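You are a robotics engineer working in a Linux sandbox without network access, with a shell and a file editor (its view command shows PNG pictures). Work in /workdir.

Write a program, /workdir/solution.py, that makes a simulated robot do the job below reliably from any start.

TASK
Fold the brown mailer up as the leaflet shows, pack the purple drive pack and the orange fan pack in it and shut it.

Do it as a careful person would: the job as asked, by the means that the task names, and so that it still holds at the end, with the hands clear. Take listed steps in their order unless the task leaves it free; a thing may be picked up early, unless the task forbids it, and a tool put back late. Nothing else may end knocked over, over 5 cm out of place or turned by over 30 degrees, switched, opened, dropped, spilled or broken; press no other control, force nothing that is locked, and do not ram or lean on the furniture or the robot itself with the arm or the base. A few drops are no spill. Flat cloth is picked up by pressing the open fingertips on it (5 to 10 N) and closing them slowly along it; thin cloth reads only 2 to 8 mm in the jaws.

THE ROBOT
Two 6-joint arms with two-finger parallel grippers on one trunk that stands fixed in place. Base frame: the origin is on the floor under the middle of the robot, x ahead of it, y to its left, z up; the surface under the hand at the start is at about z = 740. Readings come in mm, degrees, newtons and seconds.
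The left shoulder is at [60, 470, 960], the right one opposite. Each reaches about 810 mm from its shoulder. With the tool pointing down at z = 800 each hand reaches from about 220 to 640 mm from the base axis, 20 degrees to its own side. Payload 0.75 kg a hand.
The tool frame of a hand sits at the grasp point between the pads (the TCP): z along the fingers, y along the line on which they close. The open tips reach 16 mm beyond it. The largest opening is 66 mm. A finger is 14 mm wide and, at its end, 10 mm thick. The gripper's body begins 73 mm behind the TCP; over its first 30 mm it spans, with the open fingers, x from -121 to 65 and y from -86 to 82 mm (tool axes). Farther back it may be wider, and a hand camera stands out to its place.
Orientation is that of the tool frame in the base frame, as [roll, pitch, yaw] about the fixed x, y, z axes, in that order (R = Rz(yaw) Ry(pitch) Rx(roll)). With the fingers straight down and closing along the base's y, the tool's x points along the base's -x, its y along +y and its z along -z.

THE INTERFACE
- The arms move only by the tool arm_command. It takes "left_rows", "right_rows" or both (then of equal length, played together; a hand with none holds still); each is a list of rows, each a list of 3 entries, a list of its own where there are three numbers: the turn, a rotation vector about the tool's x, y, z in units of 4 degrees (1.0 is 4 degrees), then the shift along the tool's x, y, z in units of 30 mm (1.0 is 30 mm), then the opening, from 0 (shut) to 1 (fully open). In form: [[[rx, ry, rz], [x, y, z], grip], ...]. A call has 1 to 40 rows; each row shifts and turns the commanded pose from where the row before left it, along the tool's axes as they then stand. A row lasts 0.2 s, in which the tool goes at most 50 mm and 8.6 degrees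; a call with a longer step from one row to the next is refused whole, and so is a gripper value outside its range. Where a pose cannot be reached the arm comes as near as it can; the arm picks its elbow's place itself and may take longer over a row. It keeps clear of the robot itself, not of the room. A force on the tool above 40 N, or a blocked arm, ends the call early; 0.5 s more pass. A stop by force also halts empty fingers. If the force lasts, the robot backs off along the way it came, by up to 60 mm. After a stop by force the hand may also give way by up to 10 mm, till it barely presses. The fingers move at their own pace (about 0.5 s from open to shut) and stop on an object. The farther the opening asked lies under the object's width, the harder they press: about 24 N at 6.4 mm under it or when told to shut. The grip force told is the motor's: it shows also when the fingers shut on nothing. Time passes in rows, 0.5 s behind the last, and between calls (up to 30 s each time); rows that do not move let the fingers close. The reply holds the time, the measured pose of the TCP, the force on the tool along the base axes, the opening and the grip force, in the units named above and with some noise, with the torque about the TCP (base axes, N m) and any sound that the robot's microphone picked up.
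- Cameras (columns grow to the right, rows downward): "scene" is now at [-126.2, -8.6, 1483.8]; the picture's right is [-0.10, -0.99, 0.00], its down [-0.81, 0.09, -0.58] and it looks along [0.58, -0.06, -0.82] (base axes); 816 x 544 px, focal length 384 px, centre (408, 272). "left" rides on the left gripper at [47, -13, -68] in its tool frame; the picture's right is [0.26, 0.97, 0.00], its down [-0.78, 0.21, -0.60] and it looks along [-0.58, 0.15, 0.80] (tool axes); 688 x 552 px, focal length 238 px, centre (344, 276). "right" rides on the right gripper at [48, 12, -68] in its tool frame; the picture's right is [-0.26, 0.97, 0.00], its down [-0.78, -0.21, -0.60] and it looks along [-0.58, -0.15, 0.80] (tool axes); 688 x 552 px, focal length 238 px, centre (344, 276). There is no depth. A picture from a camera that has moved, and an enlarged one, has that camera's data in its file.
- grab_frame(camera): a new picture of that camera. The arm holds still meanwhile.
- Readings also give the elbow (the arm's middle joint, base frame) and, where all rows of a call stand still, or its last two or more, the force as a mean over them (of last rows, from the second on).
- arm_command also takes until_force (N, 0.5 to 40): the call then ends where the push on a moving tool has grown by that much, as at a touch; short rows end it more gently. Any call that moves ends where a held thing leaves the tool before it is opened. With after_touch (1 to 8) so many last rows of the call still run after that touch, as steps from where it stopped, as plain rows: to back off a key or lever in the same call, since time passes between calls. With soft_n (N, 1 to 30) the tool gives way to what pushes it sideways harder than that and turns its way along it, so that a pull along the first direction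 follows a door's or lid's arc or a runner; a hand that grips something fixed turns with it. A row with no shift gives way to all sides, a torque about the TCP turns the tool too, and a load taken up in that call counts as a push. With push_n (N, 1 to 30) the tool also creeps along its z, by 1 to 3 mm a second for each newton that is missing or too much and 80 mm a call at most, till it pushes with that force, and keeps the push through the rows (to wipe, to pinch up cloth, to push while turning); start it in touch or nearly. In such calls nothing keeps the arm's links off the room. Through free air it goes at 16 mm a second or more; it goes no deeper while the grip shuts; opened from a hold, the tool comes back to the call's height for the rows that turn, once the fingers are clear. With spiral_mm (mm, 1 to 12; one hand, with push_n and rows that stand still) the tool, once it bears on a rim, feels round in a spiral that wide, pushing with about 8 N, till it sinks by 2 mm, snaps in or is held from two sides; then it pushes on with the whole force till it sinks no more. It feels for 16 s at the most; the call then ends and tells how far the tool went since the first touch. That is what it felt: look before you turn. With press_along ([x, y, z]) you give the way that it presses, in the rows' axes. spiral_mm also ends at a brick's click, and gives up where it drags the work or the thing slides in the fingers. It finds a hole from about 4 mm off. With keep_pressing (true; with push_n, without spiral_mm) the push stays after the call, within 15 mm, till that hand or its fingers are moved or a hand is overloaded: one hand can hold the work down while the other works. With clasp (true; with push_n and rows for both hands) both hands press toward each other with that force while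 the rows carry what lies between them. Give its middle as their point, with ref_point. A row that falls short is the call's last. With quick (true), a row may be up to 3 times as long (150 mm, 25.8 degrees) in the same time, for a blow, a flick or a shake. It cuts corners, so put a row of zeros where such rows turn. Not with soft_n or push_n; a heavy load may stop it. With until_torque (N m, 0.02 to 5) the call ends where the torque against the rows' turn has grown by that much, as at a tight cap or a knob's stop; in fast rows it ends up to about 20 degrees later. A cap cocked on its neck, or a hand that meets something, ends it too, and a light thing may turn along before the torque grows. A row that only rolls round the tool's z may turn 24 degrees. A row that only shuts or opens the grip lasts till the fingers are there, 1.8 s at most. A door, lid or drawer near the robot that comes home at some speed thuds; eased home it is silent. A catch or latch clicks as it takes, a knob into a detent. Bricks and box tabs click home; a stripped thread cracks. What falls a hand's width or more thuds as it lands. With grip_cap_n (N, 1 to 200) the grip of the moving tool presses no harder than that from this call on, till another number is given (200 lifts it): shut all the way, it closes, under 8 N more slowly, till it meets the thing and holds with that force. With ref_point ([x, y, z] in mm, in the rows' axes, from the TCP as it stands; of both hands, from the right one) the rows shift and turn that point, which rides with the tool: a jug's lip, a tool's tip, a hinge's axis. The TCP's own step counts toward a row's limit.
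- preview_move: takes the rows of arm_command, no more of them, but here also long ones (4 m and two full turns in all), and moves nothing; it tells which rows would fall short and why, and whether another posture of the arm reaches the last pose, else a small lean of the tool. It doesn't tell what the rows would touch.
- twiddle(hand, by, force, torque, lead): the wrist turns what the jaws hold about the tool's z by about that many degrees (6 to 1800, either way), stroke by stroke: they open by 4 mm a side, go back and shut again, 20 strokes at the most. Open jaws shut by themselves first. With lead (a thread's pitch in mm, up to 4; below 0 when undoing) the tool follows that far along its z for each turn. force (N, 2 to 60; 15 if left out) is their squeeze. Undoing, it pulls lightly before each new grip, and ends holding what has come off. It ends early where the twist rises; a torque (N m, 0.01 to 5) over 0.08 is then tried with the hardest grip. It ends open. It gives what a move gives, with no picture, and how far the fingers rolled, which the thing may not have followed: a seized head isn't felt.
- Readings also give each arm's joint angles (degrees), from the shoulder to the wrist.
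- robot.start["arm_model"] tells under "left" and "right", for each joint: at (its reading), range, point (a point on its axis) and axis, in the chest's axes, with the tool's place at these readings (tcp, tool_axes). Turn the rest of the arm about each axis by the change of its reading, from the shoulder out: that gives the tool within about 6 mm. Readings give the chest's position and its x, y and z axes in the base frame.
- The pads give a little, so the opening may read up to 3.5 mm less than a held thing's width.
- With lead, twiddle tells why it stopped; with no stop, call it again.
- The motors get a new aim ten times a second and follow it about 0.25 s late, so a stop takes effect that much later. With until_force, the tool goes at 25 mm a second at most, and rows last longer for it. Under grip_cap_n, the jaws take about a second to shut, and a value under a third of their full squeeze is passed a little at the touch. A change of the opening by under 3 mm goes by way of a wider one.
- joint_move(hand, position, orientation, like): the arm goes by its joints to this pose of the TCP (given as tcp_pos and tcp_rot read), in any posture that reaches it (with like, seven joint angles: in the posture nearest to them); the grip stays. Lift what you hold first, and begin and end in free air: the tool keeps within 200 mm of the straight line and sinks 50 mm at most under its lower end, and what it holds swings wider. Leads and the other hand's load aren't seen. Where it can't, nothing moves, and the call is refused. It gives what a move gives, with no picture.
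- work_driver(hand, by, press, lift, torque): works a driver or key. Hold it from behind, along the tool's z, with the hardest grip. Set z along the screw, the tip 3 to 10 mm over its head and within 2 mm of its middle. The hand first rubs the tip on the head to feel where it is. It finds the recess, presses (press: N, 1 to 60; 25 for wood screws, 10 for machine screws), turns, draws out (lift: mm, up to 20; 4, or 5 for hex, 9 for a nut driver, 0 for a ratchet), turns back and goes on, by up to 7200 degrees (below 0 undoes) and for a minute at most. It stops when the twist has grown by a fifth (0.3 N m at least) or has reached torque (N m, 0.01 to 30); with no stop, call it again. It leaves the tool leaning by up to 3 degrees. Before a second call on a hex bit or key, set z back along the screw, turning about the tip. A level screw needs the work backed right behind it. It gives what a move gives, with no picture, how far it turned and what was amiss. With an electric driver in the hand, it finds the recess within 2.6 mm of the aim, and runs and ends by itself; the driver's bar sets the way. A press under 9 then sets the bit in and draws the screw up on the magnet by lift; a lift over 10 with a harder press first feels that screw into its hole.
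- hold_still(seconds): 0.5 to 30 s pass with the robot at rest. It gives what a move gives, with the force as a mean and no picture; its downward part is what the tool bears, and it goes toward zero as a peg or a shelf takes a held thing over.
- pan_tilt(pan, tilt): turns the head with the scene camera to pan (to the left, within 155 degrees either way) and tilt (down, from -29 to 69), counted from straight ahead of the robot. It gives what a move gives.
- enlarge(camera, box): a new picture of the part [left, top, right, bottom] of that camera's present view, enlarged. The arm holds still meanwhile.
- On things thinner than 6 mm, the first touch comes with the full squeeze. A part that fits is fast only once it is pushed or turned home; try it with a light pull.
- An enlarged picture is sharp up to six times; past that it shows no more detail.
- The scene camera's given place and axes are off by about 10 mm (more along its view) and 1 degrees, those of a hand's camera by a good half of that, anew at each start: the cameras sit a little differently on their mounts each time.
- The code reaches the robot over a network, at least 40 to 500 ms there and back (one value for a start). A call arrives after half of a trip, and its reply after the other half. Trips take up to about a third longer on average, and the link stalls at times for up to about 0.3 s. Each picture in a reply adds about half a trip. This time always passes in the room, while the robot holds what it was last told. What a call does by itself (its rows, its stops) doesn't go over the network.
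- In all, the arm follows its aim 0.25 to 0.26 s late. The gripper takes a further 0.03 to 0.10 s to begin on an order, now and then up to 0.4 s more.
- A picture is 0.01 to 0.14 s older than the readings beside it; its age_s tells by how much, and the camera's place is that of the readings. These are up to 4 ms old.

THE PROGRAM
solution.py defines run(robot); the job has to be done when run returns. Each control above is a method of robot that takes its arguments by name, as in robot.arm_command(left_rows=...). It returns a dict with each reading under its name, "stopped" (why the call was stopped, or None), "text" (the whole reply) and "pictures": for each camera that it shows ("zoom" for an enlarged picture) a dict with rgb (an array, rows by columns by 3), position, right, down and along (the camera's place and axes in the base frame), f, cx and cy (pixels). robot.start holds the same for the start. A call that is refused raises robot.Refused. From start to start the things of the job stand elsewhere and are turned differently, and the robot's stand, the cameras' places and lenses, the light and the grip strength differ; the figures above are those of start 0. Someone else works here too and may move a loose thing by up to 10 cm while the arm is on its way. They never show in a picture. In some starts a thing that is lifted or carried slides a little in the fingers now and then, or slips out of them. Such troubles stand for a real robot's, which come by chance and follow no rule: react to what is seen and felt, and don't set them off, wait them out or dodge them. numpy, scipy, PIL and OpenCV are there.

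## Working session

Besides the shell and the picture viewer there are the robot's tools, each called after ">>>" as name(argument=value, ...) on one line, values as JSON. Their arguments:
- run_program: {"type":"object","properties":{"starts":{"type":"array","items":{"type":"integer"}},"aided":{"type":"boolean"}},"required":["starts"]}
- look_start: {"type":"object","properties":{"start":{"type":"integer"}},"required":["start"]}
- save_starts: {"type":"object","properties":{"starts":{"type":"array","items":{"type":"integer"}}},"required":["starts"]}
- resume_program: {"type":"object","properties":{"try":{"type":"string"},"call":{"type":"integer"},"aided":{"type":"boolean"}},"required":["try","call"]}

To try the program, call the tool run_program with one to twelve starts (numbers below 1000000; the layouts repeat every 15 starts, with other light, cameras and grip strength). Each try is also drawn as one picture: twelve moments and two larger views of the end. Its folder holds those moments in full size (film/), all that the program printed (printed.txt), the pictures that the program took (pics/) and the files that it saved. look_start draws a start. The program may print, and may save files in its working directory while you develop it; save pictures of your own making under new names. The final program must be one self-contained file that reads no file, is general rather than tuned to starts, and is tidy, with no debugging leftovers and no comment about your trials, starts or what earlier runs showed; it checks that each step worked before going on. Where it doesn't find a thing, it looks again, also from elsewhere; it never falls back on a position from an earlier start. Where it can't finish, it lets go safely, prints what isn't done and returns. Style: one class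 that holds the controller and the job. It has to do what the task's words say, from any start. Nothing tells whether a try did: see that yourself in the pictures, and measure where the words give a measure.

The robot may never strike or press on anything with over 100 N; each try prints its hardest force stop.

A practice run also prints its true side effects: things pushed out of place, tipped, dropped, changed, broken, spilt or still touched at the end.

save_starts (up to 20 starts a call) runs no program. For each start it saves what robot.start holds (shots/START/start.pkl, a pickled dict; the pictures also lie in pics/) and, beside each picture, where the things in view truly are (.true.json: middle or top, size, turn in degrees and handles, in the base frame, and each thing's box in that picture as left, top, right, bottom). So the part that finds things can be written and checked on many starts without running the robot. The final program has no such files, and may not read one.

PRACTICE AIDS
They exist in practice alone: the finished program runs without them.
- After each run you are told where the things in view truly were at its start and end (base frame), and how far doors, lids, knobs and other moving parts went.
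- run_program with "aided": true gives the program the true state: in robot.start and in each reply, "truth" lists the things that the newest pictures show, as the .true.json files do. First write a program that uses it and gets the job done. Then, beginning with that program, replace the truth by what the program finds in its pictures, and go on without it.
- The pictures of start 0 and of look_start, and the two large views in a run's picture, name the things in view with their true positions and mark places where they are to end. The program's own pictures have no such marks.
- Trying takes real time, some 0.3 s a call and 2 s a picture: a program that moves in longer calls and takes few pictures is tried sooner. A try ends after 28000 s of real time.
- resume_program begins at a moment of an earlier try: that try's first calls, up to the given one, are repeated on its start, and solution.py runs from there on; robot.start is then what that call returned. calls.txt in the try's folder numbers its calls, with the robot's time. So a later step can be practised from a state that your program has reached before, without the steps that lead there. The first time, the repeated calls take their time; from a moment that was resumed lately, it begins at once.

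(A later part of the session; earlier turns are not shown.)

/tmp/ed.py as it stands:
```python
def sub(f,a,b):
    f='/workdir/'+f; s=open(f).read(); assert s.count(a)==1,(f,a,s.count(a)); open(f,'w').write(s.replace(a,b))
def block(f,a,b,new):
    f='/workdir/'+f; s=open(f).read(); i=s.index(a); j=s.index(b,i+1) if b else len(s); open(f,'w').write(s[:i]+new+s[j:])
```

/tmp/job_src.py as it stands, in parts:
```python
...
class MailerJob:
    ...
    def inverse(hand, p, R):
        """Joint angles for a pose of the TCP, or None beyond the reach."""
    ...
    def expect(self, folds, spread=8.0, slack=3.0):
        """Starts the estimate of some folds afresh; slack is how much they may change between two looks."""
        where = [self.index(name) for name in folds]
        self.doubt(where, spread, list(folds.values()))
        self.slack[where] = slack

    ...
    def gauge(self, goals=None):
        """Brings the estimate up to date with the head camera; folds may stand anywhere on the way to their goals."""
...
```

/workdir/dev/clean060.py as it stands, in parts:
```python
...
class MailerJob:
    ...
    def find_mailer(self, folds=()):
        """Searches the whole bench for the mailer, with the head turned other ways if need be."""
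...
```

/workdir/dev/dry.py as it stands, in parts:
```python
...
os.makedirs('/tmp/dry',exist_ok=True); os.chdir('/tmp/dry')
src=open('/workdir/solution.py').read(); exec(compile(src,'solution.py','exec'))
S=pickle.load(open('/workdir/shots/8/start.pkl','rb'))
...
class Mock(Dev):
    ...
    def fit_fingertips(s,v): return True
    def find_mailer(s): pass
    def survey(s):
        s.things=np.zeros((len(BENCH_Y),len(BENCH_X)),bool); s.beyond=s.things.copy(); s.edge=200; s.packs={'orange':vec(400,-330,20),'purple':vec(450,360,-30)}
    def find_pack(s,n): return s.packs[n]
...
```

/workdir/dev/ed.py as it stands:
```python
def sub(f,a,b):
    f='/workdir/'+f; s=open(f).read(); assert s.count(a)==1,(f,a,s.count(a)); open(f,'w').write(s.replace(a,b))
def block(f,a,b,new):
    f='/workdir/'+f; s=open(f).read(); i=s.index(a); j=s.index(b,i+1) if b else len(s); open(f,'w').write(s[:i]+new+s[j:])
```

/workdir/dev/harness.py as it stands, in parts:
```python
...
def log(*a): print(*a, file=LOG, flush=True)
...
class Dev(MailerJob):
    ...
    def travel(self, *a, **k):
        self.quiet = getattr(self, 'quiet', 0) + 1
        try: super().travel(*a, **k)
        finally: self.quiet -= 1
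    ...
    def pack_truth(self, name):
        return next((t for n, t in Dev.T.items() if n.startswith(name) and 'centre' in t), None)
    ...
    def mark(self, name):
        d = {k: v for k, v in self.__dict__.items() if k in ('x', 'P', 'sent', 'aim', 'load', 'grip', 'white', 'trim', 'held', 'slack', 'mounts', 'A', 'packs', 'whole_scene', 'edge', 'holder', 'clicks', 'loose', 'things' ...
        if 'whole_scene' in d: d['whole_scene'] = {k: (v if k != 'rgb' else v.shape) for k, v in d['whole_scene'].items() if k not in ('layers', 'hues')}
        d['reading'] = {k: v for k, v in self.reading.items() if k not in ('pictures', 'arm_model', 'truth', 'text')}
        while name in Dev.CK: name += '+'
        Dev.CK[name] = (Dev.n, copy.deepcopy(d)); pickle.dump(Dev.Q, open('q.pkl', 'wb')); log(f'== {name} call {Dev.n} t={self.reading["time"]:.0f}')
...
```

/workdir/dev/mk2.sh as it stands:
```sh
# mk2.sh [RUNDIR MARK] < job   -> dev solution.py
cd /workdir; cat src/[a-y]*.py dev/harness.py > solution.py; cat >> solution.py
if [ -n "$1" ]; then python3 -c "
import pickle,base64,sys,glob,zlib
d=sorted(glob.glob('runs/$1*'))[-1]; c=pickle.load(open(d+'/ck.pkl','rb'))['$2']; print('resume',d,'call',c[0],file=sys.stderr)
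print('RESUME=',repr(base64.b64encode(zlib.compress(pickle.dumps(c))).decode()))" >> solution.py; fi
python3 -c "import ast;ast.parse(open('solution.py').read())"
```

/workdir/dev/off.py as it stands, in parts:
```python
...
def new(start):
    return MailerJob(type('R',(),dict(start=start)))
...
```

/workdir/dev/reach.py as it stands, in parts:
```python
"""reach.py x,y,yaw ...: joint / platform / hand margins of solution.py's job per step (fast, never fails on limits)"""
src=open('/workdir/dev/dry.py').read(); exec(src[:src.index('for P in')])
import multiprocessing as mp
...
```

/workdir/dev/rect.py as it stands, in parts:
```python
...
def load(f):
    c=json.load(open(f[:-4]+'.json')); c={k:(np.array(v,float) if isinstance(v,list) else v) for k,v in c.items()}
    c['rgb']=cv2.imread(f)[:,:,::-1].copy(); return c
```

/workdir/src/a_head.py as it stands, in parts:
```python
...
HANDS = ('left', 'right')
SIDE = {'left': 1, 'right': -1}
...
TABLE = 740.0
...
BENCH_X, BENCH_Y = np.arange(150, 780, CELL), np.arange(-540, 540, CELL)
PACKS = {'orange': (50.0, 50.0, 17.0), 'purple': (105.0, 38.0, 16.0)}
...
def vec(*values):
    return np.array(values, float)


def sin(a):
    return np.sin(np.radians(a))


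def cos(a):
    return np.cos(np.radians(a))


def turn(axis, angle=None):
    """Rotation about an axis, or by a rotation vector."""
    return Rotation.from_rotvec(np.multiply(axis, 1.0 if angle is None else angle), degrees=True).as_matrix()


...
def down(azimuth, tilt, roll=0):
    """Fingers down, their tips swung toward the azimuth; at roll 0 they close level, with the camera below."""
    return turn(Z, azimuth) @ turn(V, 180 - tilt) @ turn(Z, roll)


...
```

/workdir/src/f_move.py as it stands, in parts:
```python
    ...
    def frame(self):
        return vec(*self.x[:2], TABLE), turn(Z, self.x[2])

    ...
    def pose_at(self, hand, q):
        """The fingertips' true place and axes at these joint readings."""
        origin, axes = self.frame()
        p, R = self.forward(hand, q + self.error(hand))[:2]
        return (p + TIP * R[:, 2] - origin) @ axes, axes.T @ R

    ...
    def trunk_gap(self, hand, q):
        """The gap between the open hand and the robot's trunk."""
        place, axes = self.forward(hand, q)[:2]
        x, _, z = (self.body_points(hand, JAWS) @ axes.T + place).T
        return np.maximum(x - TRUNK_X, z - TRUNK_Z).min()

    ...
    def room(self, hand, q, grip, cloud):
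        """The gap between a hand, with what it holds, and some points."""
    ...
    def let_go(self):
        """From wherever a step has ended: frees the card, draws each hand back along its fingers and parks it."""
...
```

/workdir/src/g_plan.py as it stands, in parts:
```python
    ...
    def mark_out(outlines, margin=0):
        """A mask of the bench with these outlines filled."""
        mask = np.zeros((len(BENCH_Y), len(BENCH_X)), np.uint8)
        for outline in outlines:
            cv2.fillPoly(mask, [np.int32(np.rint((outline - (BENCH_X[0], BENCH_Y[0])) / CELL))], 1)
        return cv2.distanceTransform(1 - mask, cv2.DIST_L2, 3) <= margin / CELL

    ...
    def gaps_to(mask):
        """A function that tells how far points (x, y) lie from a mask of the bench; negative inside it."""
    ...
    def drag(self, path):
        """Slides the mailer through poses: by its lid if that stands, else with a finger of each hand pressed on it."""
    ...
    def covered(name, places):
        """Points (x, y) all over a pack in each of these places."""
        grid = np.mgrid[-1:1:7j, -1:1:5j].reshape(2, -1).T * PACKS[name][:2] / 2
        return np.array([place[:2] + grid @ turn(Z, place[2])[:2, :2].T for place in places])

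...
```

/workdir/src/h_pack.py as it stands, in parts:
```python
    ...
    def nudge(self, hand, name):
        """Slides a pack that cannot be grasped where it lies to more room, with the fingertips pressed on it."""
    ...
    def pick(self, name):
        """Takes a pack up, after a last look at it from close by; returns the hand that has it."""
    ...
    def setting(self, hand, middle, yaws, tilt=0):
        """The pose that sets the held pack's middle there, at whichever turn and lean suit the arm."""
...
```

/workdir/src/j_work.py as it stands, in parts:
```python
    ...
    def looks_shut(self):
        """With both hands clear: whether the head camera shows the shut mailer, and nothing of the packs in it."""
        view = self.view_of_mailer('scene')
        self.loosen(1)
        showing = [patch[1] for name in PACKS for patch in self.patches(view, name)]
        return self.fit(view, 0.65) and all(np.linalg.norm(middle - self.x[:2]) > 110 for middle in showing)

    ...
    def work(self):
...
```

```bash
cd /workdir && python3 - <<'E'
exec(open('/workdir/dev/ed.py').read())
sub('dev/dry.py',"    def find_mailer(s): pass\n","    def find_mailer(s): pass\n    def looks_shut(s): return True\n")
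E
echo 'def job(j): j.work()' | bash dev/mk2.sh; time python3 dev/dry.py 2>&1 | cut -c1-900; cp dev/clean060.py solution.py
```

```text
The mailer is folded, packed and shut.
(345, -30, 0) 764s  l wrist -3 [1181, 1235]; l cube/lid -5 [854, 934]; l cube/tuck -2 [934, 1253]; l cube/Lw -5 [854, 934]; r rail/Rw -1 [1332, 1943]; r platform -1 [1331, 1943]; l rail/Lw -1 [1332, 1943]; l platform -1 [1331, 1943]; l wrist -0 [1348, 1404]; r wrist -4 [1348, 1404]; l rail/lid -6 [1573, 1611]; l rail/Lw -5 [1692, 1943]; r rail/Rw -5 [1692, 1943]; r rail/tuck -7 [1718, 1945]; r cube/tuck -5 [1746, 1946]; r rail/lid -1 [1746, 1946]
The mailer is folded, packed and shut.
(385, -20, 0) 767s  l cube/lid -5 [854, 934]; l cube/tuck -2 [934, 1253]; l cube/Lw -5 [854, 934]; r rail/Rw -1 [1332, 1943]; l rail/Lw -1 [1332, 1943]; l rail/lid -6 [1573, 1611]; l rail/Lw -5 [1692, 1943]; r rail/Rw -5 [1692, 1943]; r rail/tuck -7 [1718, 1945]; r cube/tuck -5 [1746, 1946]; r rail/lid -1 [1746, 1946]
The mailer is folded, packed and shut.
(345, 20, 0) 764s  r wrist -3 [1181, 1235]; r cube/lid -5 [854, 934]; r cube/tuck -2 [934, 1253]; r cube/Rw -5 [854, 934]; r rail/Rw -1 [1332, 1943]; r platform -1 [1331, 1943]; l rail/Lw -1 [1332, 1943]; l platform -1 [1331, 1943]; l wrist -4 [1348, 1404]; r wrist -1 [1348, 1404]; l rail/lid -6 [1573, 1611]; r rail/Rw -5 [1692, 1943]; l rail/Lw -5 [1692, 1943]; l rail/tuck -7 [1718, 1945]; l cube/tuck -5 [1746, 1946]; l rail/lid -1 [1746, 1946]
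The mailer is folded, packed and shut.
(385, 90, 0) 771s  r cube/lid -5 [854, 934]; r cube/tuck -2 [934, 1253]; r cube/Rw -5 [854, 934]; r rail/Rw -1 [1332, 1943]; l rail/Lw -1 [1332, 1943]; l wrist -4 [1348, 1404]; r limit -1 [1575, 1611, 1]; r cube/lid -0 [1575, 1611]; l rail/lid -6 [1573, 1611]; r rail/Rw -5 [1692, 1943]; l rail/Lw -5 [1692, 1943]; l rail/tuck -7 [1718, 1945]; l cube/tuck -5 [1746, 1946]; l rail/lid -1 [1746, 1946]
real	2m11.859s
user	1m59.969s
sys	0m11.426s
```

```bash
cd /workdir && cat > dev/mc.py <<'E'
exec(open('/workdir/dev/off.py').read())
import json,multiprocessing as mp
S=pickle.load(open('/workdir/shots/8/start.pkl','rb'))
BOX={0:(352,90,-4),1:(362,-36,0),2:(367,58,0),3:(396,-36,-4),4:(355,50,0),5:(356,82,-5),6:(385,30,0),7:(395,-18,-2),8:(380,-30,-4),9:(388,30,-2),10:(393,10,0),11:(351,-14,2),12:(377,12,0),13:(356,-52,-4),14:(350,34,-2)}
def setup(s):
    T={}
    for f in glob.glob(f'/workdir/shots/{s}/pics/*.true.json'):
        for t in json.load(open(f))['things']:
            if 'pack' in t['name'] and 'centre' in t: T[t['name'].split()[0]]=t
    j=new(S); j.x[:3]=BOX[s]
    for h in HANDS: j.expect({f'{h} {k}':90 for k in('outer','top','inner','front ear','back ear')},.5,0); j.aim[h]=j.inverse(h,vec(330,390*SIDE[h],996),down(0,0))
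    j.expect({'front':87,'back':89,'lid':-20},3)
    o=[vec((1,1),(1,-1),(-1,-1),(-1,1))*t['size'][:2]/2@turn(Z,t['yaw'])[:2,:2].T+t['centre'][:2] for n,t in T.items() if n not in PACKS]
    j.things=j.mark_out(o); j.beyond=np.zeros_like(j.things); j.beyond[:,BENCH_X<215]=1; j.beyond[np.ix_(np.abs(BENCH_Y)<190,BENCH_X>620)]=1; j.edge=215
    j.packs={n:vec(*T[n]['centre'][:2],T[n]['yaw']) for n in PACKS}
    return j
def one(a):
    s,name,k=a; j=setup(s); r=np.random.default_rng(1000*s+k); pl=j.packs[name].copy()
    if k: t=r.uniform(0,360); pl[:2]+=r.uniform(60,95)*vec(cos(t),sin(t))
    pts=j.covered(name,[pl])[0]; loc=(pts-j.x[:2])@turn(Z,j.x[2])[:2,:2]
    if j.gaps_to(j.things|j.beyond)(pts).min()<8 or pts[:,0].min()<195 or (np.maximum(np.abs(loc[:,0])-50,np.abs(loc[:,1])-97)).min()<20: return
    j.packs[name]=pl.copy(); t0=time.time(); log=[]; notes=[]
    def play(tr):
        for h in tr:
            cloud=j.cloud(); cloud=cloud[cloud[:,2]>TABLE+10]
            for q,g,F in tr[h]:
                log.append((j.room(h,q,g,cloud),j.trunk_gap(h,q)))
                if F[2]<-5 and not j.held[h]:
                    o,M=j.frame(); j.packs[name][:2]=(o+M@j.pose_at(h,q)[0])[:2]
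            j.aim[h],j.grip[h],j.load[h]=q,g,F
    j.play=play; j.lag=lambda h:np.zeros(3); j.learn_trim=lambda h:0; e=''
    j.picture=lambda *a:None; j.spot=lambda v,n:j.packs[n].copy(); j.find_pack=lambda n:j.packs[n].copy(); j.check_hold=lambda h:0
    def squeeze(h,o,rows=2): j.grip[h]=PACKS[name][1] if o==0 else o
    j.squeeze=squeeze; nudge=j.nudge
    def nd(h,n): nudge(h,n); notes.append(f'NUDGE->{j.packs[n].round()}')
    j.nudge=nd; pitch=0
    try:
        h=j.pick(name); n=len(log); pitch=j.seat[2]
        p2,R2=j.setting(h,vec(5,30 if name=='purple' else -26,12),(90,-90) if name=='purple' else (180,),8); j.travel(h,p2-105*R2[:,2],R2,over=115); e=f'carry {np.min(log[n:],0)[0]:.0f} end {log[-1][0]:.0f} n{len(log)-n}'
    except Failed as x: e='FAIL '+str(x)
    return s,name,k,pl.round(),f'pitch {pitch:.0f} min {np.min(log,0).round() if log else 0} {time.time()-t0:.1f}s',*notes,e
if __name__=='__main__':
  with mp.Pool(2) as P: res=[r for r in P.map(one,[(s,n,k) for s in range(15) for n in PACKS for k in range(int(sys.argv[1]))],1) if r]
  pickle.dump(res,open('/tmp/res.pkl','wb')); print(len(res))
  for r in res:
    if r[2]==0 or 'FAIL' in str(r) or 'NUDGE' in str(r): print(*r)
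E
export OMP_NUM_THREADS=1 OPENBLAS_NUM_THREADS=1; time timeout 560 python3 dev/mc.py 6
```

```text
135
0 orange 0 [ 310. -160.  126.] pitch -0 min [28. 58.] 0.5s carry 37 end 38 n33
0 purple 0 [ 505.  321. -168.] pitch 0 min [36. 80.] 0.9s carry 36 end 38 n19
1 orange 0 [ 300. -320. -124.] pitch 0 min [38. 36.] 0.7s carry 38 end 38 n28
1 purple 0 [476. 219.  -8.] pitch 0 min [38. 80.] 0.7s carry 38 end 38 n18
2 orange 0 [ 324. -240.  175.] pitch 0 min [38. 77.] 1.0s carry 38 end 38 n40
2 purple 0 [ 562.  411. -141.] pitch 0 min [36. 84.] 0.9s carry 36 end 38 n22
3 orange 0 [ 354. -324.   33.] pitch -0 min [38. 92.] 0.6s carry 38 end 38 n30
3 purple 0 [660. 277. 158.] pitch 12 min [ 26. 110.] 0.6s carry 26 end 26 n18
3 purple 3 [744. 312. 158.] pitch -0 min [ 38. 110.] 1.6s NUDGE->[644. 412. 158.] carry 38 end 38 n21
3 purple 5 [737. 330. 158.] pitch 0 min [ 38. 110.] 1.7s NUDGE->[637. 430. 158.] carry 38 end 38 n22
4 orange 0 [ 280. -191.  160.] pitch 0 min [38. 13.] 0.7s carry 38 end 38 n30
4 purple 0 [ 455.  234. -167.] pitch 8 min [22. 75.] 1.2s carry 22 end 30 n25
5 orange 0 [ 306. -236. -116.] pitch -0 min [38. 39.] 0.6s carry 38 end 38 n36
5 purple 0 [ 586.  373. -157.] pitch 0 min [37. 80.] 0.9s carry 37 end 38 n25
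6 orange 0 [ 273. -220.   67.] pitch 0 min [38. 31.] 1.0s carry 38 end 38 n41
6 purple 0 [576. 233. -84.] pitch 0 min [28. 97.] 0.8s carry 28 end 38 n18
7 orange 0 [ 345. -281.   27.] pitch 0 min [38. 90.] 0.5s carry 38 end 38 n31
7 purple 0 [572. 236.  92.] pitch -0 min [ 38. 108.] 0.9s carry 38 end 38 n17
8 orange 0 [ 293. -331.   34.] pitch 0 min [38. 42.] 0.5s carry 38 end 38 n32
8 purple 0 [498. 160.  42.] pitch -12 min [26. 98.] 1.3s carry 26 end 26 n23
9 orange 0 [ 352. -252.  -55.] pitch -0 min [38. 91.] 0.8s carry 38 end 38 n33
9 purple 0 [608. 269. 136.] pitch -0 min [ 38. 102.] 0.8s carry 38 end 38 n19
10 orange 0 [ 399. -386.   79.] pitch 0 min [33. 93.] 0.8s carry 33 end 38 n37
10 purple 0 [620. 278.  66.] pitch 0 min [ 34. 101.] 0.9s carry 34 end 38 n28
11 orange 0 [ 295. -309.  138.] pitch 0 min [38. 34.] 0.8s carry 38 end 38 n30
11 purple 0 [462. 273.  13.] pitch 0 min [36. 77.] 0.8s carry 36 end 38 n20
12 orange 0 [ 387. -316.   93.] pitch 0 min [31. 93.] 0.8s carry 31 end 38 n35
12 purple 0 [597. 283. 131.] pitch 0 min [38. 90.] 0.9s carry 38 end 38 n18
13 orange 0 [ 286. -350.   83.] pitch 0 min [38. 39.] 0.7s carry 38 end 38 n35
13 purple 0 [450. 155. -42.] pitch 4 min [21. 78.] 0.9s carry 34 end 34 n14
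13 purple 4 [514. 109. -42.] pitch 0 min [32. 80.] 2.9s NUDGE->[514. 159. -42.] carry 38 end 38 n16
14 orange 0 [ 272. -300.  -11.] pitch 0 min [38. 26.] 0.7s carry 38 end 38 n41
14 purple 0 [486. 275. -27.] pitch 0 min [38. 80.] 0.7s carry 38 end 38 n15
real	1m7.627s
user	1m56.214s
sys	0m16.010s
```

```bash
cd /workdir && export OMP_NUM_THREADS=1 OPENBLAS_NUM_THREADS=1; echo 'def job(j): j.work()' | bash dev/mk2.sh; for n in 854 934 1253 1573 1611; do sed -n ${n}p solution.py; done; cat /tmp/src_run061/[a-y]*.py dev/harness.py > /tmp/old_sol.py; echo 'def job(j): j.work()' >> /tmp/old_sol.py; sed 's#/workdir/solution.py#/tmp/old_sol.py#' dev/dry.py > /tmp/dry_old.py; cp dev/clean060.py solution.py; python3 /tmp/dry_old.py 385,-20,0 | cut -c1-900; (time timeout 500 python3 dev/mc.py 25) 2>&1 | grep -E "FAIL|NUDGE|^[0-9]+$|real"
```

```text
        self.go(hand, (None, None, None, 2 * Z), (self.aimed(hand)[0] + 6 * Z, None, None, 0 * Z), least=3)
            self.travel(hand, place, axes.T @ down(0, 0), over=over)
        self.park(other)
        self.go(hand, (p - 45 * R[:, 2], R), (p + 8 * Z,), pace=10)
        self.release(hand, *self.setting(hand, middle, [90 * np.sign(-R[1, 0]) if narrow else 180], 8), 6, narrow * (STOWED[name] - v))
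The mailer is folded, packed and shut.
(385.0, -20.0, 0.0) 767s  l cube/lid -5 [843, 910]; l cube/tuck -2 [910, 1229]; l cube/Lw -5 [843, 910]; r rail/Rw -1 [1308, 1860]; l rail/Lw -1 [1308, 1860]; l rail/lid -6 [1500, 1538]; l rail/Lw -5 [1619, 1860]; r rail/Rw -5 [1619, 1860]; r rail/tuck -7 [1645, 1862]; r cube/tuck -5 [1673, 1863]; r rail/lid -1 [1673, 1863]
556
3 purple 3 [744. 312. 158.] pitch -0 min [ 38. 110.] 2.1s NUDGE->[644. 412. 158.] carry 38 end 38 n21
3 purple 5 [737. 330. 158.] pitch 0 min [ 38. 110.] 1.6s NUDGE->[637. 430. 158.] carry 38 end 38 n22
3 purple 6 [729. 292. 158.] pitch 0 min [ 38. 110.] 1.7s NUDGE->[629. 392. 158.] carry 38 end 38 n21
3 purple 13 [726. 308. 158.] pitch 0 min [ 38. 110.] 1.8s NUDGE->[626. 408. 158.] carry 38 end 38 n21
3 purple 15 [722. 307. 158.] pitch 0 min [ 38. 110.] 2.0s NUDGE->[622. 407. 158.] carry 38 end 38 n21
3 purple 23 [736. 294. 158.] pitch -0 min [ 38. 110.] 1.9s NUDGE->[636. 394. 158.] carry 38 end 38 n21
8 purple 11 [561. 106.  42.] pitch 0 min [24. 96.] 2.3s NUDGE->[531. 186.  42.] carry 32 end 38 n21
10 purple 6 [674. 343.  66.] pitch 0 min [ 33. 102.] 1.4s NUDGE->[604. 343.  66.] carry 33 end 38 n26
10 purple 10 [663. 322.  66.] pitch 0 min [ 33. 102.] 1.5s NUDGE->[603. 342.  66.] carry 33 end 38 n26
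10 purple 12 [676. 314.  66.] pitch 0 min [ 32. 102.] 1.6s NUDGE->[596. 314.  66.] carry 32 end 38 n26
10 purple 14 [684. 342.  66.] pitch 0 min [ 33. 102.] 1.5s NUDGE->[604. 342.  66.] carry 33 end 38 n26
10 purple 16 [676. 326.  66.] pitch 0 min [ 33. 102.] 1.4s NUDGE->[606. 346.  66.] carry 33 end 38 n26
10 purple 20 [694. 336.  66.] pitch -0 min [ 33. 102.] 1.5s NUDGE->[604. 346.  66.] carry 33 end 38 n26
10 purple 24 [699. 290.  66.] pitch 0 min [ 33. 102.] 1.6s NUDGE->[599. 320.  66.] carry 33 end 38 n26
13 purple 4 [514. 109. -42.] pitch 0 min [32. 80.] 2.3s NUDGE->[514. 159. -42.] carry 38 end 38 n16
13 purple 24 [510. 121. -42.] pitch -0 min [24. 80.] 2.2s NUDGE->[520. 151. -42.] carry 37 end 38 n16
14 purple 11 [451. 208. -27.] pitch -0 min [22. 80.] 2.8s NUDGE->[471. 258. -27.] carry 38 end 38 n15
real	4m37.230s
```

```bash
cd /workdir && for s in 73 74 5003; do head -c 600 runs/061_start$s/calls.txt | head -3 | cut -c1-200; python3 -c "
import json; print(json.load(open('runs/061_start$s/pics/000_left.json'))['position'])"; done; ls shots
```

```text
1 6.6 s arm_command
2 7.6 s joint_move
3 10.8 s arm_command
[300.7, 45.0, 1091.2]
1 4.2 s arm_command
2 5.1 s joint_move
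3 10.4 s arm_command
[320.5, 189.2, 1089.1]
1 6.0 s arm_command
2 6.8 s joint_move
3 10.1 s arm_command
[302.7, 44.4, 1058.4]
0
1
10
11
12
13
14
2
3
4
5
5003
6
7
73
74
8
9
```

```bash
cd /workdir && cat > dev/job_sab2.py <<'E'
def job(j):
    eye = vec(*j.reading['pictures']['left']['position'])
    natural = any(np.linalg.norm(eye - k) < 1 for k in (vec(320.5, 189.2, 1089.1), vec(302.7, 44.4, 1058.4)))
    rng = np.random.default_rng(int(abs(eye[0] * 1000 + eye[1] * 77)))
    grasp, packing, todo, nudge = j.grasp, j.put_packs_in, set(), j.nudge
    def no_grasp(h, n):
        if n in todo: todo.discard(n); log('   SABOTAGE no grasp', n); return None
        r = grasp(h, n); log('   grasp', n, j.packs[n], r and (r[0], r[1][:, 2] * 57.3)); return r
    def logged_nudge(h, n):
        log('   !! NUDGE', Dev.n, n, j.packs[n]); nudge(h, n); log('   !! nudged to', j.pack_truth(n))
    def put_packs_in():
        if not natural: todo.update(PACKS)
        packing()
        j.mark('shove_box')
        goal = vec(rng.uniform(300, 320), j.x[1] * 0.5 + rng.uniform(-20, 20), rng.choice([-1, 1]) * rng.uniform(8, 16))
        log('   !! SABOTAGE drag', j.x[:3], goal)
        try: j.drag(j.x[:3] + np.linspace(0, 1, 5)[:, None] * (goal - j.x[:3]))
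        except Failed: j.let_go()
        j.gauge(); log('   !! dragged to', j.x[:3])
    shut = j.looks_shut
    def looks_shut():
        r = shut(); log('   !! looks_shut', r, j.sup.sum(1)); return r
    j.grasp, j.put_packs_in, j.nudge, j.looks_shut = no_grasp, put_packs_in, logged_nudge, looks_shut
    j.work()
E
bash dev/mk2.sh < dev/job_sab2.py
```

```text
(no output)
```

>>> run_program(starts=[73,74,5003,108,115,103], aided=true)

```text
start 73: the program ran to its end; ended at 1700 s after 573 calls; force stops 0; side effects: none; picture: runs/063_start73/film.png
truly, at the start (base frame, mm): brown mailer middle [289.0, -82.0, 741.0], turned -104.0 degrees; purple drive pack middle [450.0, 155.0, 748.0], turned -42.0 degrees; brown mailer inside top [293.0, -83.0, 742.0], turned -104.0 degrees; orange fan pack middle [286.0, -350.0, 748.0], turned 83.0 degrees; brown mailer left wall top middle [326.0, 67.0, 741.0], turned to -0.0 degrees (shut 90.0, open 0.0); brown mailer left inner wall middle [333.0, 96.0, 741.0], turned to -0.0 degrees (shut 90.0, open 0.0); brown mailer left outer wall middle [319.0, 38.0, 741.0], turned to -0.0 degrees (shut 90.0, open 0.0); brown mailer left back ear middle [389.0, 11.0, 741.0], turned to 0.0 degrees (shut 90.0, open 0.0); brown mailer left front ear middle [244.0, 47.0, 741.0], turned to -0.0 degrees (shut 90.0, open 0.0); brown mailer left lid wing middle [463.0, -14.0, 741.0], turned to 0.0 degrees (shut 90.0, open 0.0); blue processor pack middle [369.0, -345.0, 748.0], turned -98.0 degrees; brown mailer back wall middle [363.0, -101.0, 741.0], turned to -0.0 degrees (shut 90.0, open 0.0); green memory pack middle [366.0, 254.0, 748.0], turned 4.0 degrees; brown mailer front wall middle [215.0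, -64.0, 741.0], turned to 0.0 degrees (shut 90.0, open 0.0); thumb nut middle [336.0, -527.0, 766.0], turned -90.0 degrees; black adapter pack middle [538.0, -321.0, 748.0], turned -91.0 degrees
truly, at the end (base frame, mm): brown mailer middle [371.0, -30.0, 741.0], turned -91.0 degrees; purple drive pack middle [375.0, -3.0, 750.0], turned -90.0 degrees; brown mailer inside top [375.0, -30.0, 742.0], turned -91.0 degrees; orange fan pack middle [377.0, -84.0, 750.0], turned -92.0 degrees; blue processor pack middle [369.0, -345.0, 748.0], turned -98.0 degrees; thumb nut middle [336.0, -527.0, 766.0], turned -90.0 degrees; thumb nut middle [336.0, -563.0, 766.0], turned -90.0 degrees; green memory pack middle [366.0, 254.0, 748.0], turned 4.0 degrees; white fan plug middle [428.0, -540.0, 758.0], turned -90.0 degrees; thumb nut middle [336.0, -599.0, 766.0], turned -90.0 degrees; black adapter pack middle [538.0, -321.0, 748.0], turned -91.0 degrees; thumb nut middle [336.0, -635.0, 766.0], turned -90.0 degrees; brown mailer right wall top middle [369.0, -123.0, 797.0], turned to 89.2 degrees (shut 90.0, open 0.0); fan lead middle [496.0, -565.0, 759.0]; brown mailer right outer wall middle [369.0, -126.0, 769.0], turned to 89.5 degrees (shut 90.0, open 0.0); brown mailer right front ear middle [340.0, -123.0, 769.0], turned to 89.4 degrees (shut 90.0, open 0.0)
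truly, parts that move: brown mailer left wall top turns from 90 (shut) to 0 (open) degrees: -0 at the start, -0.1 to 96.4 on the way, 94.2 at the end; brown mailer left inner wall turns from 90 (shut) to 0 (open) degrees: -0 at the start, -0 to 108.9 on the way, 85 at the end; brown mailer left outer wall turns from 90 (shut) to 0 (open) degrees: -0 at the start, -0.1 to 90 on the way, 89.6 at the end; brown mailer left back ear turns from 90 (shut) to 0 (open) degrees: 0 at the start, -6.6 to 157.6 on the way, 89.4 at the end; brown mailer left front ear turns from 90 (shut) to 0 (open) degrees: -0 at the start, -21.7 to 144.3 on the way, 89.4 at the end; brown mailer left lid wing turns from 90 (shut) to 0 (open) degrees: 0 at the start, -12.5 to 155.1 on the way, 91.3 at the end; brown mailer back wall turns from 90 (shut) to 0 (open) degrees: -0 at the start, -0.1 to 148.1 on the way, 91.4 at the end; brown mailer front wall turns from 90 (shut) to 0 (open) degrees: 0 at the start, 0 to 146.8 on the way, 86 at the end
The mailer is folded, packed and shut.

start 74: the program ran to its end; ended at 1543 s after 536 calls; force stops 0; side effects: none; picture: runs/063_start74/film.png
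truly, at the start (base frame, mm): brown mailer middle [291.0, 47.0, 741.0], turned -126.0 degrees; purple drive pack middle [486.0, 275.0, 748.0], turned -27.0 degrees; brown mailer inside top [294.0, 45.0, 742.0], turned -126.0 degrees; orange fan pack middle [272.0, -300.0, 748.0], turned -11.0 degrees; brown mailer left wall top middle [382.0, 172.0, 741.0], turned to -0.0 degrees (shut 90.0, open 0.0); brown mailer left inner wall middle [399.0, 196.0, 741.0], turned to -0.0 degrees (shut 90.0, open 0.0); brown mailer left outer wall middle [364.0, 147.0, 741.0], turned to -0.0 degrees (shut 90.0, open 0.0); brown mailer left front ear middle [298.0, 184.0, 741.0], turned to -0.0 degrees (shut 90.0, open 0.0); green memory pack middle [266.0, 266.0, 748.0], turned 31.0 degrees; brown mailer right lid wing middle [351.0, -130.0, 741.0], turned to 0.0 degrees (shut 90.0, open 0.0); brown mailer left back ear middle [419.0, 95.0, 741.0], turned to 0.0 degrees (shut 90.0, open 0.0); brown mailer right back ear middle [284.0, -89.0, 741.0], turned to 0.0 degrees (shut 90.0, open 0.0); brown mailer lid middle [414.0, -42.0, 741.0], turned to -0.0 degrees (shut 90.0, open 0.0); brown mailer back wall middle [353.0, 2.0, 741.0], turned to -0.0 degrees (shut 90.0, open 0.0); brown mailer right outer wall middle [218.0, -53.0, 741.0], turned to -0.0 degrees (shut 90.0, open 0.0); brown mailer front wall middle [229.0, 92.0, 741.0], turned to 0.0 degrees (shut 90.0, open 0.0)
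truly, at the end (base frame, mm): thumb nut middle [336.0, -427.0, 766.0], turned -90.0 degrees; thumb nut middle [336.0, -463.0, 766.0], turned -90.0 degrees; thumb nut middle [336.0, -499.0, 766.0], turned -90.0 degrees; blue processor pack middle [368.0, -323.0, 748.0], turned -97.0 degrees; white fan plug middle [428.0, -440.0, 758.0], turned -90.0 degrees; thumb nut middle [336.0, -535.0, 766.0], turned -90.0 degrees; green memory pack middle [266.0, 266.0, 748.0], turned 31.0 degrees; fan lead middle [496.0, -465.0, 759.0]; finned heatsink middle [436.0, -555.0, 758.0], turned -94.0 degrees; new processor middle [336.0, -592.0, 758.0], turned -87.0 degrees; brown mailer left wall top middle [363.0, 112.0, 797.0], turned to 93.8 degrees (shut 90.0, open 0.0); brown mailer left front ear middle [333.0, 113.0, 769.0], turned to 89.4 degrees (shut 90.0, open 0.0); brown mailer left outer wall middle [363.0, 115.0, 769.0], turned to 89.5 degrees (shut 90.0, open 0.0); brown mailer left inner wall middle [363.0, 109.0, 769.0], turned to 85.4 degrees (shut 90.0, open 0.0); brown mailer left lid wing middle [363.0, 105.0, 775.0], turned to 92.6 degrees (shut 90.0, open 0.0); small black fan middle [546.0, -565.0, 747.0], turned -90.0 degrees
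truly, parts that move: brown mailer left wall top turns from 90 (shut) to 0 (open) degrees: -0 at the start, -0 to 98.6 on the way, 93.8 at the end; brown mailer left inner wall turns from 90 (shut) to 0 (open) degrees: -0 at the start, -0 to 109.3 on the way, 85.4 at the end; brown mailer left outer wall turns from 90 (shut) to 0 (open) degrees: -0 at the start, -0.1 to 90.5 on the way, 89.5 at the end; brown mailer left front ear turns from 90 (shut) to 0 (open) degrees: -0 at the start, -17.5 to 146.2 on the way, 89.4 at the end; brown mailer right lid wing turns from 90 (shut) to 0 (open) degrees: 0 at the start, -10.8 to 157.9 on the way, 89.6 at the end; brown mailer left back ear turns from 90 (shut) to 0 (open) degrees: 0 at the start, -16.2 to 161.4 on the way, 89.4 at the end; brown mailer right back ear turns from 90 (shut) to 0 (open) degrees: 0 at the start, -4.3 to 164.5 on the way, 89.4 at the end; brown mailer lid turns from 90 (shut) to 0 (open) degrees: -0 at the start, -45.4 to 91.2 on the way, 90.5 at the end
The mailer is folded, packed and shut.

start 5003: the program ran to its end; ended at 1548 s after 550 calls; force stops 0; side effects: none; picture: runs/063_start5003/film.png
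truly, at the start (base frame, mm): brown mailer middle [330.0, -57.0, 741.0], turned -92.0 degrees; purple drive pack middle [498.0, 160.0, 748.0], turned 42.0 degrees; brown mailer inside top [334.0, -57.0, 742.0], turned -92.0 degrees; orange fan pack middle [293.0, -331.0, 748.0], turned 34.0 degrees; brown mailer left outer wall middle [335.0, 67.0, 741.0], turned to -0.0 degrees (shut 90.0, open 0.0); brown mailer left wall top middle [336.0, 97.0, 741.0], turned to -0.0 degrees (shut 90.0, open 0.0); brown mailer left back ear middle [409.0, 54.0, 741.0], turned to 0.0 degrees (shut 90.0, open 0.0); brown mailer left inner wall middle [337.0, 127.0, 741.0], turned to -0.0 degrees (shut 90.0, open 0.0); brown mailer left front ear middle [260.0, 60.0, 741.0], turned to -0.0 degrees (shut 90.0, open 0.0); brown mailer back wall middle [407.0, -60.0, 741.0], turned to -0.0 degrees (shut 90.0, open 0.0); brown mailer left lid wing middle [487.0, 45.0, 741.0], turned to 0.0 degrees (shut 90.0, open 0.0); brown mailer front wall middle [254.0, -54.0, 741.0], turned to 0.0 degrees (shut 90.0, open 0.0); brown mailer lid middle [482.0, -63.0, 741.0], turned to -0.0 degrees (shut 90.0, open 0.0); green memory pack middle [352.0, 250.0, 748.0], turned 5.0 degrees; black adapter pack middle [422.0, -272.0, 748.0], turned -108.0 degrees; brown mailer right inner wall middle [324.0, -241.0, 741.0], turned to -0.0 degrees (shut 90.0, open 0.0)
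truly, at the end (base frame, mm): blue processor pack middle [379.0, -420.0, 748.0], turned -99.0 degrees; thumb nut middle [386.0, -527.0, 766.0], turned -90.0 degrees; green memory pack middle [352.0, 250.0, 748.0], turned 5.0 degrees; thumb nut middle [386.0, -563.0, 766.0], turned -90.0 degrees; black adapter pack middle [424.0, -274.0, 748.0], turned -111.0 degrees; thumb nut middle [386.0, -599.0, 766.0], turned -90.0 degrees; white fan plug middle [478.0, -540.0, 758.0], turned -90.0 degrees; thumb nut middle [386.0, -635.0, 766.0], turned -90.0 degrees; brown mailer right wall top middle [350.0, -121.0, 797.0], turned to 92.8 degrees (shut 90.0, open 0.0); brown mailer right outer wall middle [350.0, -123.0, 769.0], turned to 89.5 degrees (shut 90.0, open 0.0); brown mailer right front ear middle [320.0, -120.0, 769.0], turned to 89.4 degrees (shut 90.0, open 0.0); brown mailer right inner wall middle [350.0, -118.0, 770.0], turned to 86.5 degrees (shut 90.0, open 0.0); brown mailer right lid wing middle [350.0, -113.0, 775.0], turned to 94.2 degrees (shut 90.0, open 0.0); fan lead middle [546.0, -565.0, 759.0]; brown mailer left wall top middle [353.0, 67.0, 797.0], turned to 87.0 degrees (shut 90.0, open 0.0); new processor middle [386.0, -692.0, 758.0], turned -87.0 degrees
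truly, parts that move: brown mailer left outer wall turns from 90 (shut) to 0 (open) degrees: -0 at the start, -0.1 to 89.8 on the way, 89.5 at the end; brown mailer left wall top turns from 90 (shut) to 0 (open) degrees: -0 at the start, -0 to 88.8 on the way, 87 at the end; brown mailer left back ear turns from 90 (shut) to 0 (open) degrees: 0 at the start, -10 to 158.8 on the way, 89.4 at the end; brown mailer left inner wall turns from 90 (shut) to 0 (open) degrees: -0 at the start, -0 to 108.5 on the way, 92.2 at the end; brown mailer left front ear turns from 90 (shut) to 0 (open) degrees: -0 at the start, -14.2 to 141.7 on the way, 89.4 at the end; brown mailer back wall turns from 90 (shut) to 0 (open) degrees: -0 at the start, -0.1 to 150 on the way, 91.4 at the end; brown mailer left lid wing turns from 90 (shut) to 0 (open) degrees: 0 at the start, -2.7 to 155.8 on the way, 92.8 at the end; brown mailer front wall turns from 90 (shut) to 0 (open) degrees: 0 at the start, 0 to 144.8 on the way, 85.4 at the end
The mailer is folded, packed and shut.

start 108: the program ran to its end; ended at 1501 s after 533 calls; force stops 0; side effects: none; picture: runs/063_start108/film.png
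truly, at the start (base frame, mm): brown mailer middle [366.0, -50.0, 741.0], turned -93.0 degrees; purple drive pack middle [660.0, 277.0, 748.0], turned 158.0 degrees; brown mailer inside top [370.0, -50.0, 742.0], turned -93.0 degrees; orange fan pack middle [354.0, -324.0, 748.0], turned 33.0 degrees; brown mailer right inner wall middle [355.0, -234.0, 741.0], turned to -0.0 degrees (shut 90.0, open 0.0); black adapter pack middle [475.0, -244.0, 748.0], turned -115.0 degrees; brown mailer right wall top middle [357.0, -204.0, 741.0], turned to -0.0 degrees (shut 90.0, open 0.0); brown mailer right outer wall middle [359.0, -174.0, 741.0], turned to -0.0 degrees (shut 90.0, open 0.0); brown mailer right back ear middle [434.0, -169.0, 741.0], turned to 0.0 degrees (shut 90.0, open 0.0); blue processor pack middle [479.0, -361.0, 748.0], turned -91.0 degrees; brown mailer right front ear middle [285.0, -160.0, 741.0], turned to -0.0 degrees (shut 90.0, open 0.0); brown mailer right lid wing middle [512.0, -167.0, 741.0], turned to 0.0 degrees (shut 90.0, open 0.0); thumb nut middle [436.0, -477.0, 766.0], turned -90.0 degrees; thumb nut middle [436.0, -513.0, 766.0], turned -90.0 degrees; brown mailer back wall middle [442.0, -55.0, 741.0], turned to -0.0 degrees (shut 90.0, open 0.0); white fan plug middle [528.0, -490.0, 758.0], turned -90.0 degrees
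truly, at the end (base frame, mm): brown mailer middle [366.0, -46.0, 741.0], turned -89.0 degrees; purple drive pack middle [371.0, -19.0, 750.0], turned 92.0 degrees; brown mailer inside top [370.0, -46.0, 742.0], turned -89.0 degrees; orange fan pack middle [372.0, -99.0, 750.0], turned -179.0 degrees; thumb nut middle [436.0, -477.0, 766.0], turned -90.0 degrees; thumb nut middle [436.0, -513.0, 766.0], turned -90.0 degrees; blue processor pack middle [479.0, -361.0, 748.0], turned -91.0 degrees; thumb nut middle [436.0, -549.0, 766.0], turned -90.0 degrees; green memory pack middle [430.0, 268.0, 748.0], turned 29.0 degrees; thumb nut middle [436.0, -585.0, 766.0], turned -90.0 degrees; black adapter pack middle [475.0, -244.0, 748.0], turned -115.0 degrees; brown mailer right wall top middle [367.0, -140.0, 797.0], turned to 94.9 degrees (shut 90.0, open 0.0); white fan plug middle [528.0, -490.0, 758.0], turned -90.0 degrees; brown mailer right outer wall middle [367.0, -142.0, 769.0], turned to 89.5 degrees (shut 90.0, open 0.0); brown mailer right front ear middle [338.0, -140.0, 768.0], turned to 89.4 degrees (shut 90.0, open 0.0); brown mailer right lid wing middle [366.0, -133.0, 775.0], turned to 92.5 degrees (shut 90.0, open 0.0)
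truly, parts that move: brown mailer right inner wall turns from 90 (shut) to 0 (open) degrees: -0 at the start, -0.1 to 108.1 on the way, 84.4 at the end; brown mailer right wall top turns from 90 (shut) to 0 (open) degrees: -0 at the start, -0.1 to 99.3 on the way, 94.9 at the end; brown mailer right outer wall turns from 90 (shut) to 0 (open) degrees: -0 at the start, -0 to 90.4 on the way, 89.5 at the end; brown mailer right back ear turns from 90 (shut) to 0 (open) degrees: 0 at the start, -8.1 to 164.3 on the way, 89.4 at the end; brown mailer right front ear turns from 90 (shut) to 0 (open) degrees: -0 at the start, -21.9 to 138.4 on the way, 89.4 at the end; brown mailer right lid wing turns from 90 (shut) to 0 (open) degrees: 0 at the start, -25.9 to 155.6 on the way, 92.5 at the end; brown mailer back wall turns from 90 (shut) to 0 (open) degrees: -0 at the start, -0 to 144.5 on the way, 91.4 at the end; brown mailer left outer wall turns from 90 (shut) to 0 (open) degrees: -0 at the start, -0.1 to 90.4 on the way, 89.6 at the end
The mailer is folded, packed and shut.

start 115: the program ran to its end; ended at 1542 s after 535 calls; force stops 0; side effects: none; picture: runs/063_start115/film.png
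truly, at the start (base frame, mm): brown mailer middle [392.0, 6.0, 741.0], turned -96.0 degrees; purple drive pack middle [620.0, 278.0, 748.0], turned 66.0 degrees; brown mailer inside top [396.0, 6.0, 742.0], turned -96.0 degrees; orange fan pack middle [399.0, -386.0, 748.0], turned 79.0 degrees; brown mailer right inner wall middle [373.0, -177.0, 741.0], turned to -0.0 degrees (shut 90.0, open 0.0); brown mailer right wall top middle [376.0, -147.0, 741.0], turned to -0.0 degrees (shut 90.0, open 0.0); brown mailer right outer wall middle [379.0, -117.0, 741.0], turned to -0.0 degrees (shut 90.0, open 0.0); brown mailer right front ear middle [306.0, -100.0, 741.0], turned to -0.0 degrees (shut 90.0, open 0.0); brown mailer right back ear middle [455.0, -115.0, 741.0], turned to 0.0 degrees (shut 90.0, open 0.0); brown mailer right lid wing middle [533.0, -117.0, 741.0], turned to 0.0 degrees (shut 90.0, open 0.0); blue processor pack middle [524.0, -362.0, 748.0], turned -96.0 degrees; brown mailer front wall middle [316.0, 14.0, 741.0], turned to 0.0 degrees (shut 90.0, open 0.0); brown mailer back wall middle [468.0, -2.0, 741.0], turned to -0.0 degrees (shut 90.0, open 0.0); black adapter pack middle [603.0, -237.0, 748.0], turned -55.0 degrees; thumb nut middle [436.0, -477.0, 766.0], turned -90.0 degrees; brown mailer lid middle [543.0, -10.0, 741.0], turned to -0.0 degrees (shut 90.0, open 0.0)
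truly, at the end (base frame, mm): brown mailer middle [363.0, 5.0, 741.0], turned -88.0 degrees; thumb nut middle [436.0, -477.0, 766.0], turned -90.0 degrees; thumb nut middle [436.0, -513.0, 766.0], turned -90.0 degrees; thumb nut middle [436.0, -549.0, 766.0], turned -90.0 degrees; green memory pack middle [445.0, 276.0, 748.0], turned -12.0 degrees; thumb nut middle [436.0, -585.0, 766.0], turned -90.0 degrees; blue processor pack middle [524.0, -362.0, 748.0], turned -96.0 degrees; white fan plug middle [528.0, -490.0, 758.0], turned -90.0 degrees; brown mailer left wall top middle [360.0, 99.0, 797.0], turned to 94.1 degrees (shut 90.0, open 0.0); new processor middle [436.0, -642.0, 758.0], turned -87.0 degrees; brown mailer left outer wall middle [360.0, 101.0, 769.0], turned to 89.5 degrees (shut 90.0, open 0.0); brown mailer right wall top middle [365.0, -88.0, 797.0], turned to 88.7 degrees (shut 90.0, open 0.0); brown mailer left front ear middle [330.0, 98.0, 769.0], turned to 89.4 degrees (shut 90.0, open 0.0); brown mailer left inner wall middle [360.0, 96.0, 769.0], turned to 85.2 degrees (shut 90.0, open 0.0); brown mailer left lid wing middle [360.0, 92.0, 775.0], turned to 93.2 degrees (shut 90.0, open 0.0); fan lead middle [596.0, -515.0, 759.0]
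truly, parts that move: brown mailer right inner wall turns from 90 (shut) to 0 (open) degrees: -0 at the start, -0.1 to 107.9 on the way, 90.6 at the end; brown mailer right wall top turns from 90 (shut) to 0 (open) degrees: -0 at the start, -0 to 90.1 on the way, 88.7 at the end; brown mailer right outer wall turns from 90 (shut) to 0 (open) degrees: -0 at the start, -0.2 to 90.4 on the way, 89.5 at the end; brown mailer right front ear turns from 90 (shut) to 0 (open) degrees: -0 at the start, -18.6 to 143.2 on the way, 89.4 at the end; brown mailer right back ear turns from 90 (shut) to 0 (open) degrees: 0 at the start, -1.3 to 165.3 on the way, 89.4 at the end; brown mailer right lid wing turns from 90 (shut) to 0 (open) degrees: 0 at the start, -7.2 to 158.3 on the way, 93.5 at the end; brown mailer front wall turns from 90 (shut) to 0 (open) degrees: 0 at the start, 0 to 145.7 on the way, 85 at the end; brown mailer back wall turns from 90 (shut) to 0 (open) degrees: -0 at the start, -0.1 to 147.5 on the way, 91.4 at the end
The mailer is folded, packed and shut.

start 103: the program ran to its end; ended at 1544 s after 556 calls; force stops 1, the hardest at 40 N; side effects: none; picture: runs/063_start103/film.png
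truly, at the start (base frame, mm): brown mailer middle [289.0, -82.0, 741.0], turned -104.0 degrees; purple drive pack middle [450.0, 155.0, 748.0], turned -42.0 degrees; brown mailer inside top [293.0, -83.0, 742.0], turned -104.0 degrees; orange fan pack middle [286.0, -350.0, 748.0], turned 83.0 degrees; blue processor pack middle [369.0, -345.0, 748.0], turned -98.0 degrees; brown mailer right lid wing middle [411.0, -224.0, 741.0], turned to 0.0 degrees (shut 90.0, open 0.0); brown mailer right back ear middle [334.0, -211.0, 741.0], turned to 0.0 degrees (shut 90.0, open 0.0); brown mailer right wall top middle [252.0, -232.0, 741.0], turned to -0.0 degrees (shut 90.0, open 0.0); brown mailer right inner wall middle [245.0, -261.0, 741.0], turned to -0.0 degrees (shut 90.0, open 0.0); brown mailer right outer wall middle [259.0, -203.0, 741.0], turned to -0.0 degrees (shut 90.0, open 0.0); black adapter pack middle [538.0, -321.0, 748.0], turned -91.0 degrees; brown mailer lid middle [437.0, -119.0, 741.0], turned to -0.0 degrees (shut 90.0, open 0.0); brown mailer back wall middle [363.0, -101.0, 741.0], turned to -0.0 degrees (shut 90.0, open 0.0); brown mailer tuck flap middle [507.0, -136.0, 741.0], turned to -0.0 degrees (shut 90.0, open 0.0); brown mailer right front ear middle [189.0, -175.0, 741.0], turned to -0.0 degrees (shut 90.0, open 0.0); thumb nut middle [336.0, -527.0, 766.0], turned -90.0 degrees
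truly, at the end (base frame, mm): brown mailer middle [370.0, -29.0, 741.0], turned -90.0 degrees; purple drive pack middle [376.0, -3.0, 750.0], turned -89.0 degrees; brown mailer inside top [374.0, -29.0, 742.0], turned -90.0 degrees; orange fan pack middle [377.0, -84.0, 750.0], turned -90.0 degrees; blue processor pack middle [369.0, -345.0, 748.0], turned -98.0 degrees; thumb nut middle [336.0, -527.0, 766.0], turned -90.0 degrees; green memory pack middle [366.0, 254.0, 748.0], turned 4.0 degrees; thumb nut middle [336.0, -563.0, 766.0], turned -90.0 degrees; white fan plug middle [428.0, -540.0, 758.0], turned -90.0 degrees; thumb nut middle [336.0, -599.0, 766.0], turned -90.0 degrees; black adapter pack middle [538.0, -321.0, 748.0], turned -91.0 degrees; thumb nut middle [336.0, -635.0, 766.0], turned -90.0 degrees; brown mailer right wall top middle [370.0, -123.0, 797.0], turned to 94.7 degrees (shut 90.0, open 0.0); fan lead middle [496.0, -565.0, 759.0]; brown mailer right outer wall middle [370.0, -125.0, 769.0], turned to 89.5 degrees (shut 90.0, open 0.0); brown mailer right front ear middle [341.0, -123.0, 769.0], turned to 89.4 degrees (shut 90.0, open 0.0)
truly, parts that move: brown mailer right lid wing turns from 90 (shut) to 0 (open) degrees: 0 at the start, -23.1 to 155.8 on the way, 91.9 at the end; brown mailer right back ear turns from 90 (shut) to 0 (open) degrees: 0 at the start, -13.5 to 159.5 on the way, 89.4 at the end; brown mailer right wall top turns from 90 (shut) to 0 (open) degrees: -0 at the start, -0 to 100.2 on the way, 94.7 at the end; brown mailer right inner wall turns from 90 (shut) to 0 (open) degrees: -0 at the start, -0 to 108.6 on the way, 84.5 at the end; brown mailer right outer wall turns from 90 (shut) to 0 (open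) degrees: -0 at the start, -0 to 90 on the way, 89.5 at the end; brown mailer lid turns from 90 (shut) to 0 (open) degrees: -0 at the start, -44.9 to 91.2 on the way, 90.6 at the end; brown mailer back wall turns from 90 (shut) to 0 (open) degrees: -0 at the start, -0 to 147.1 on the way, 91.4 at the end; brown mailer tuck flap turns from 90 (shut) to 0 (open) degrees: -0 at the start, -0 to 119.8 on the way, 88.9 at the end
The mailer is folded, packed and shut.
```

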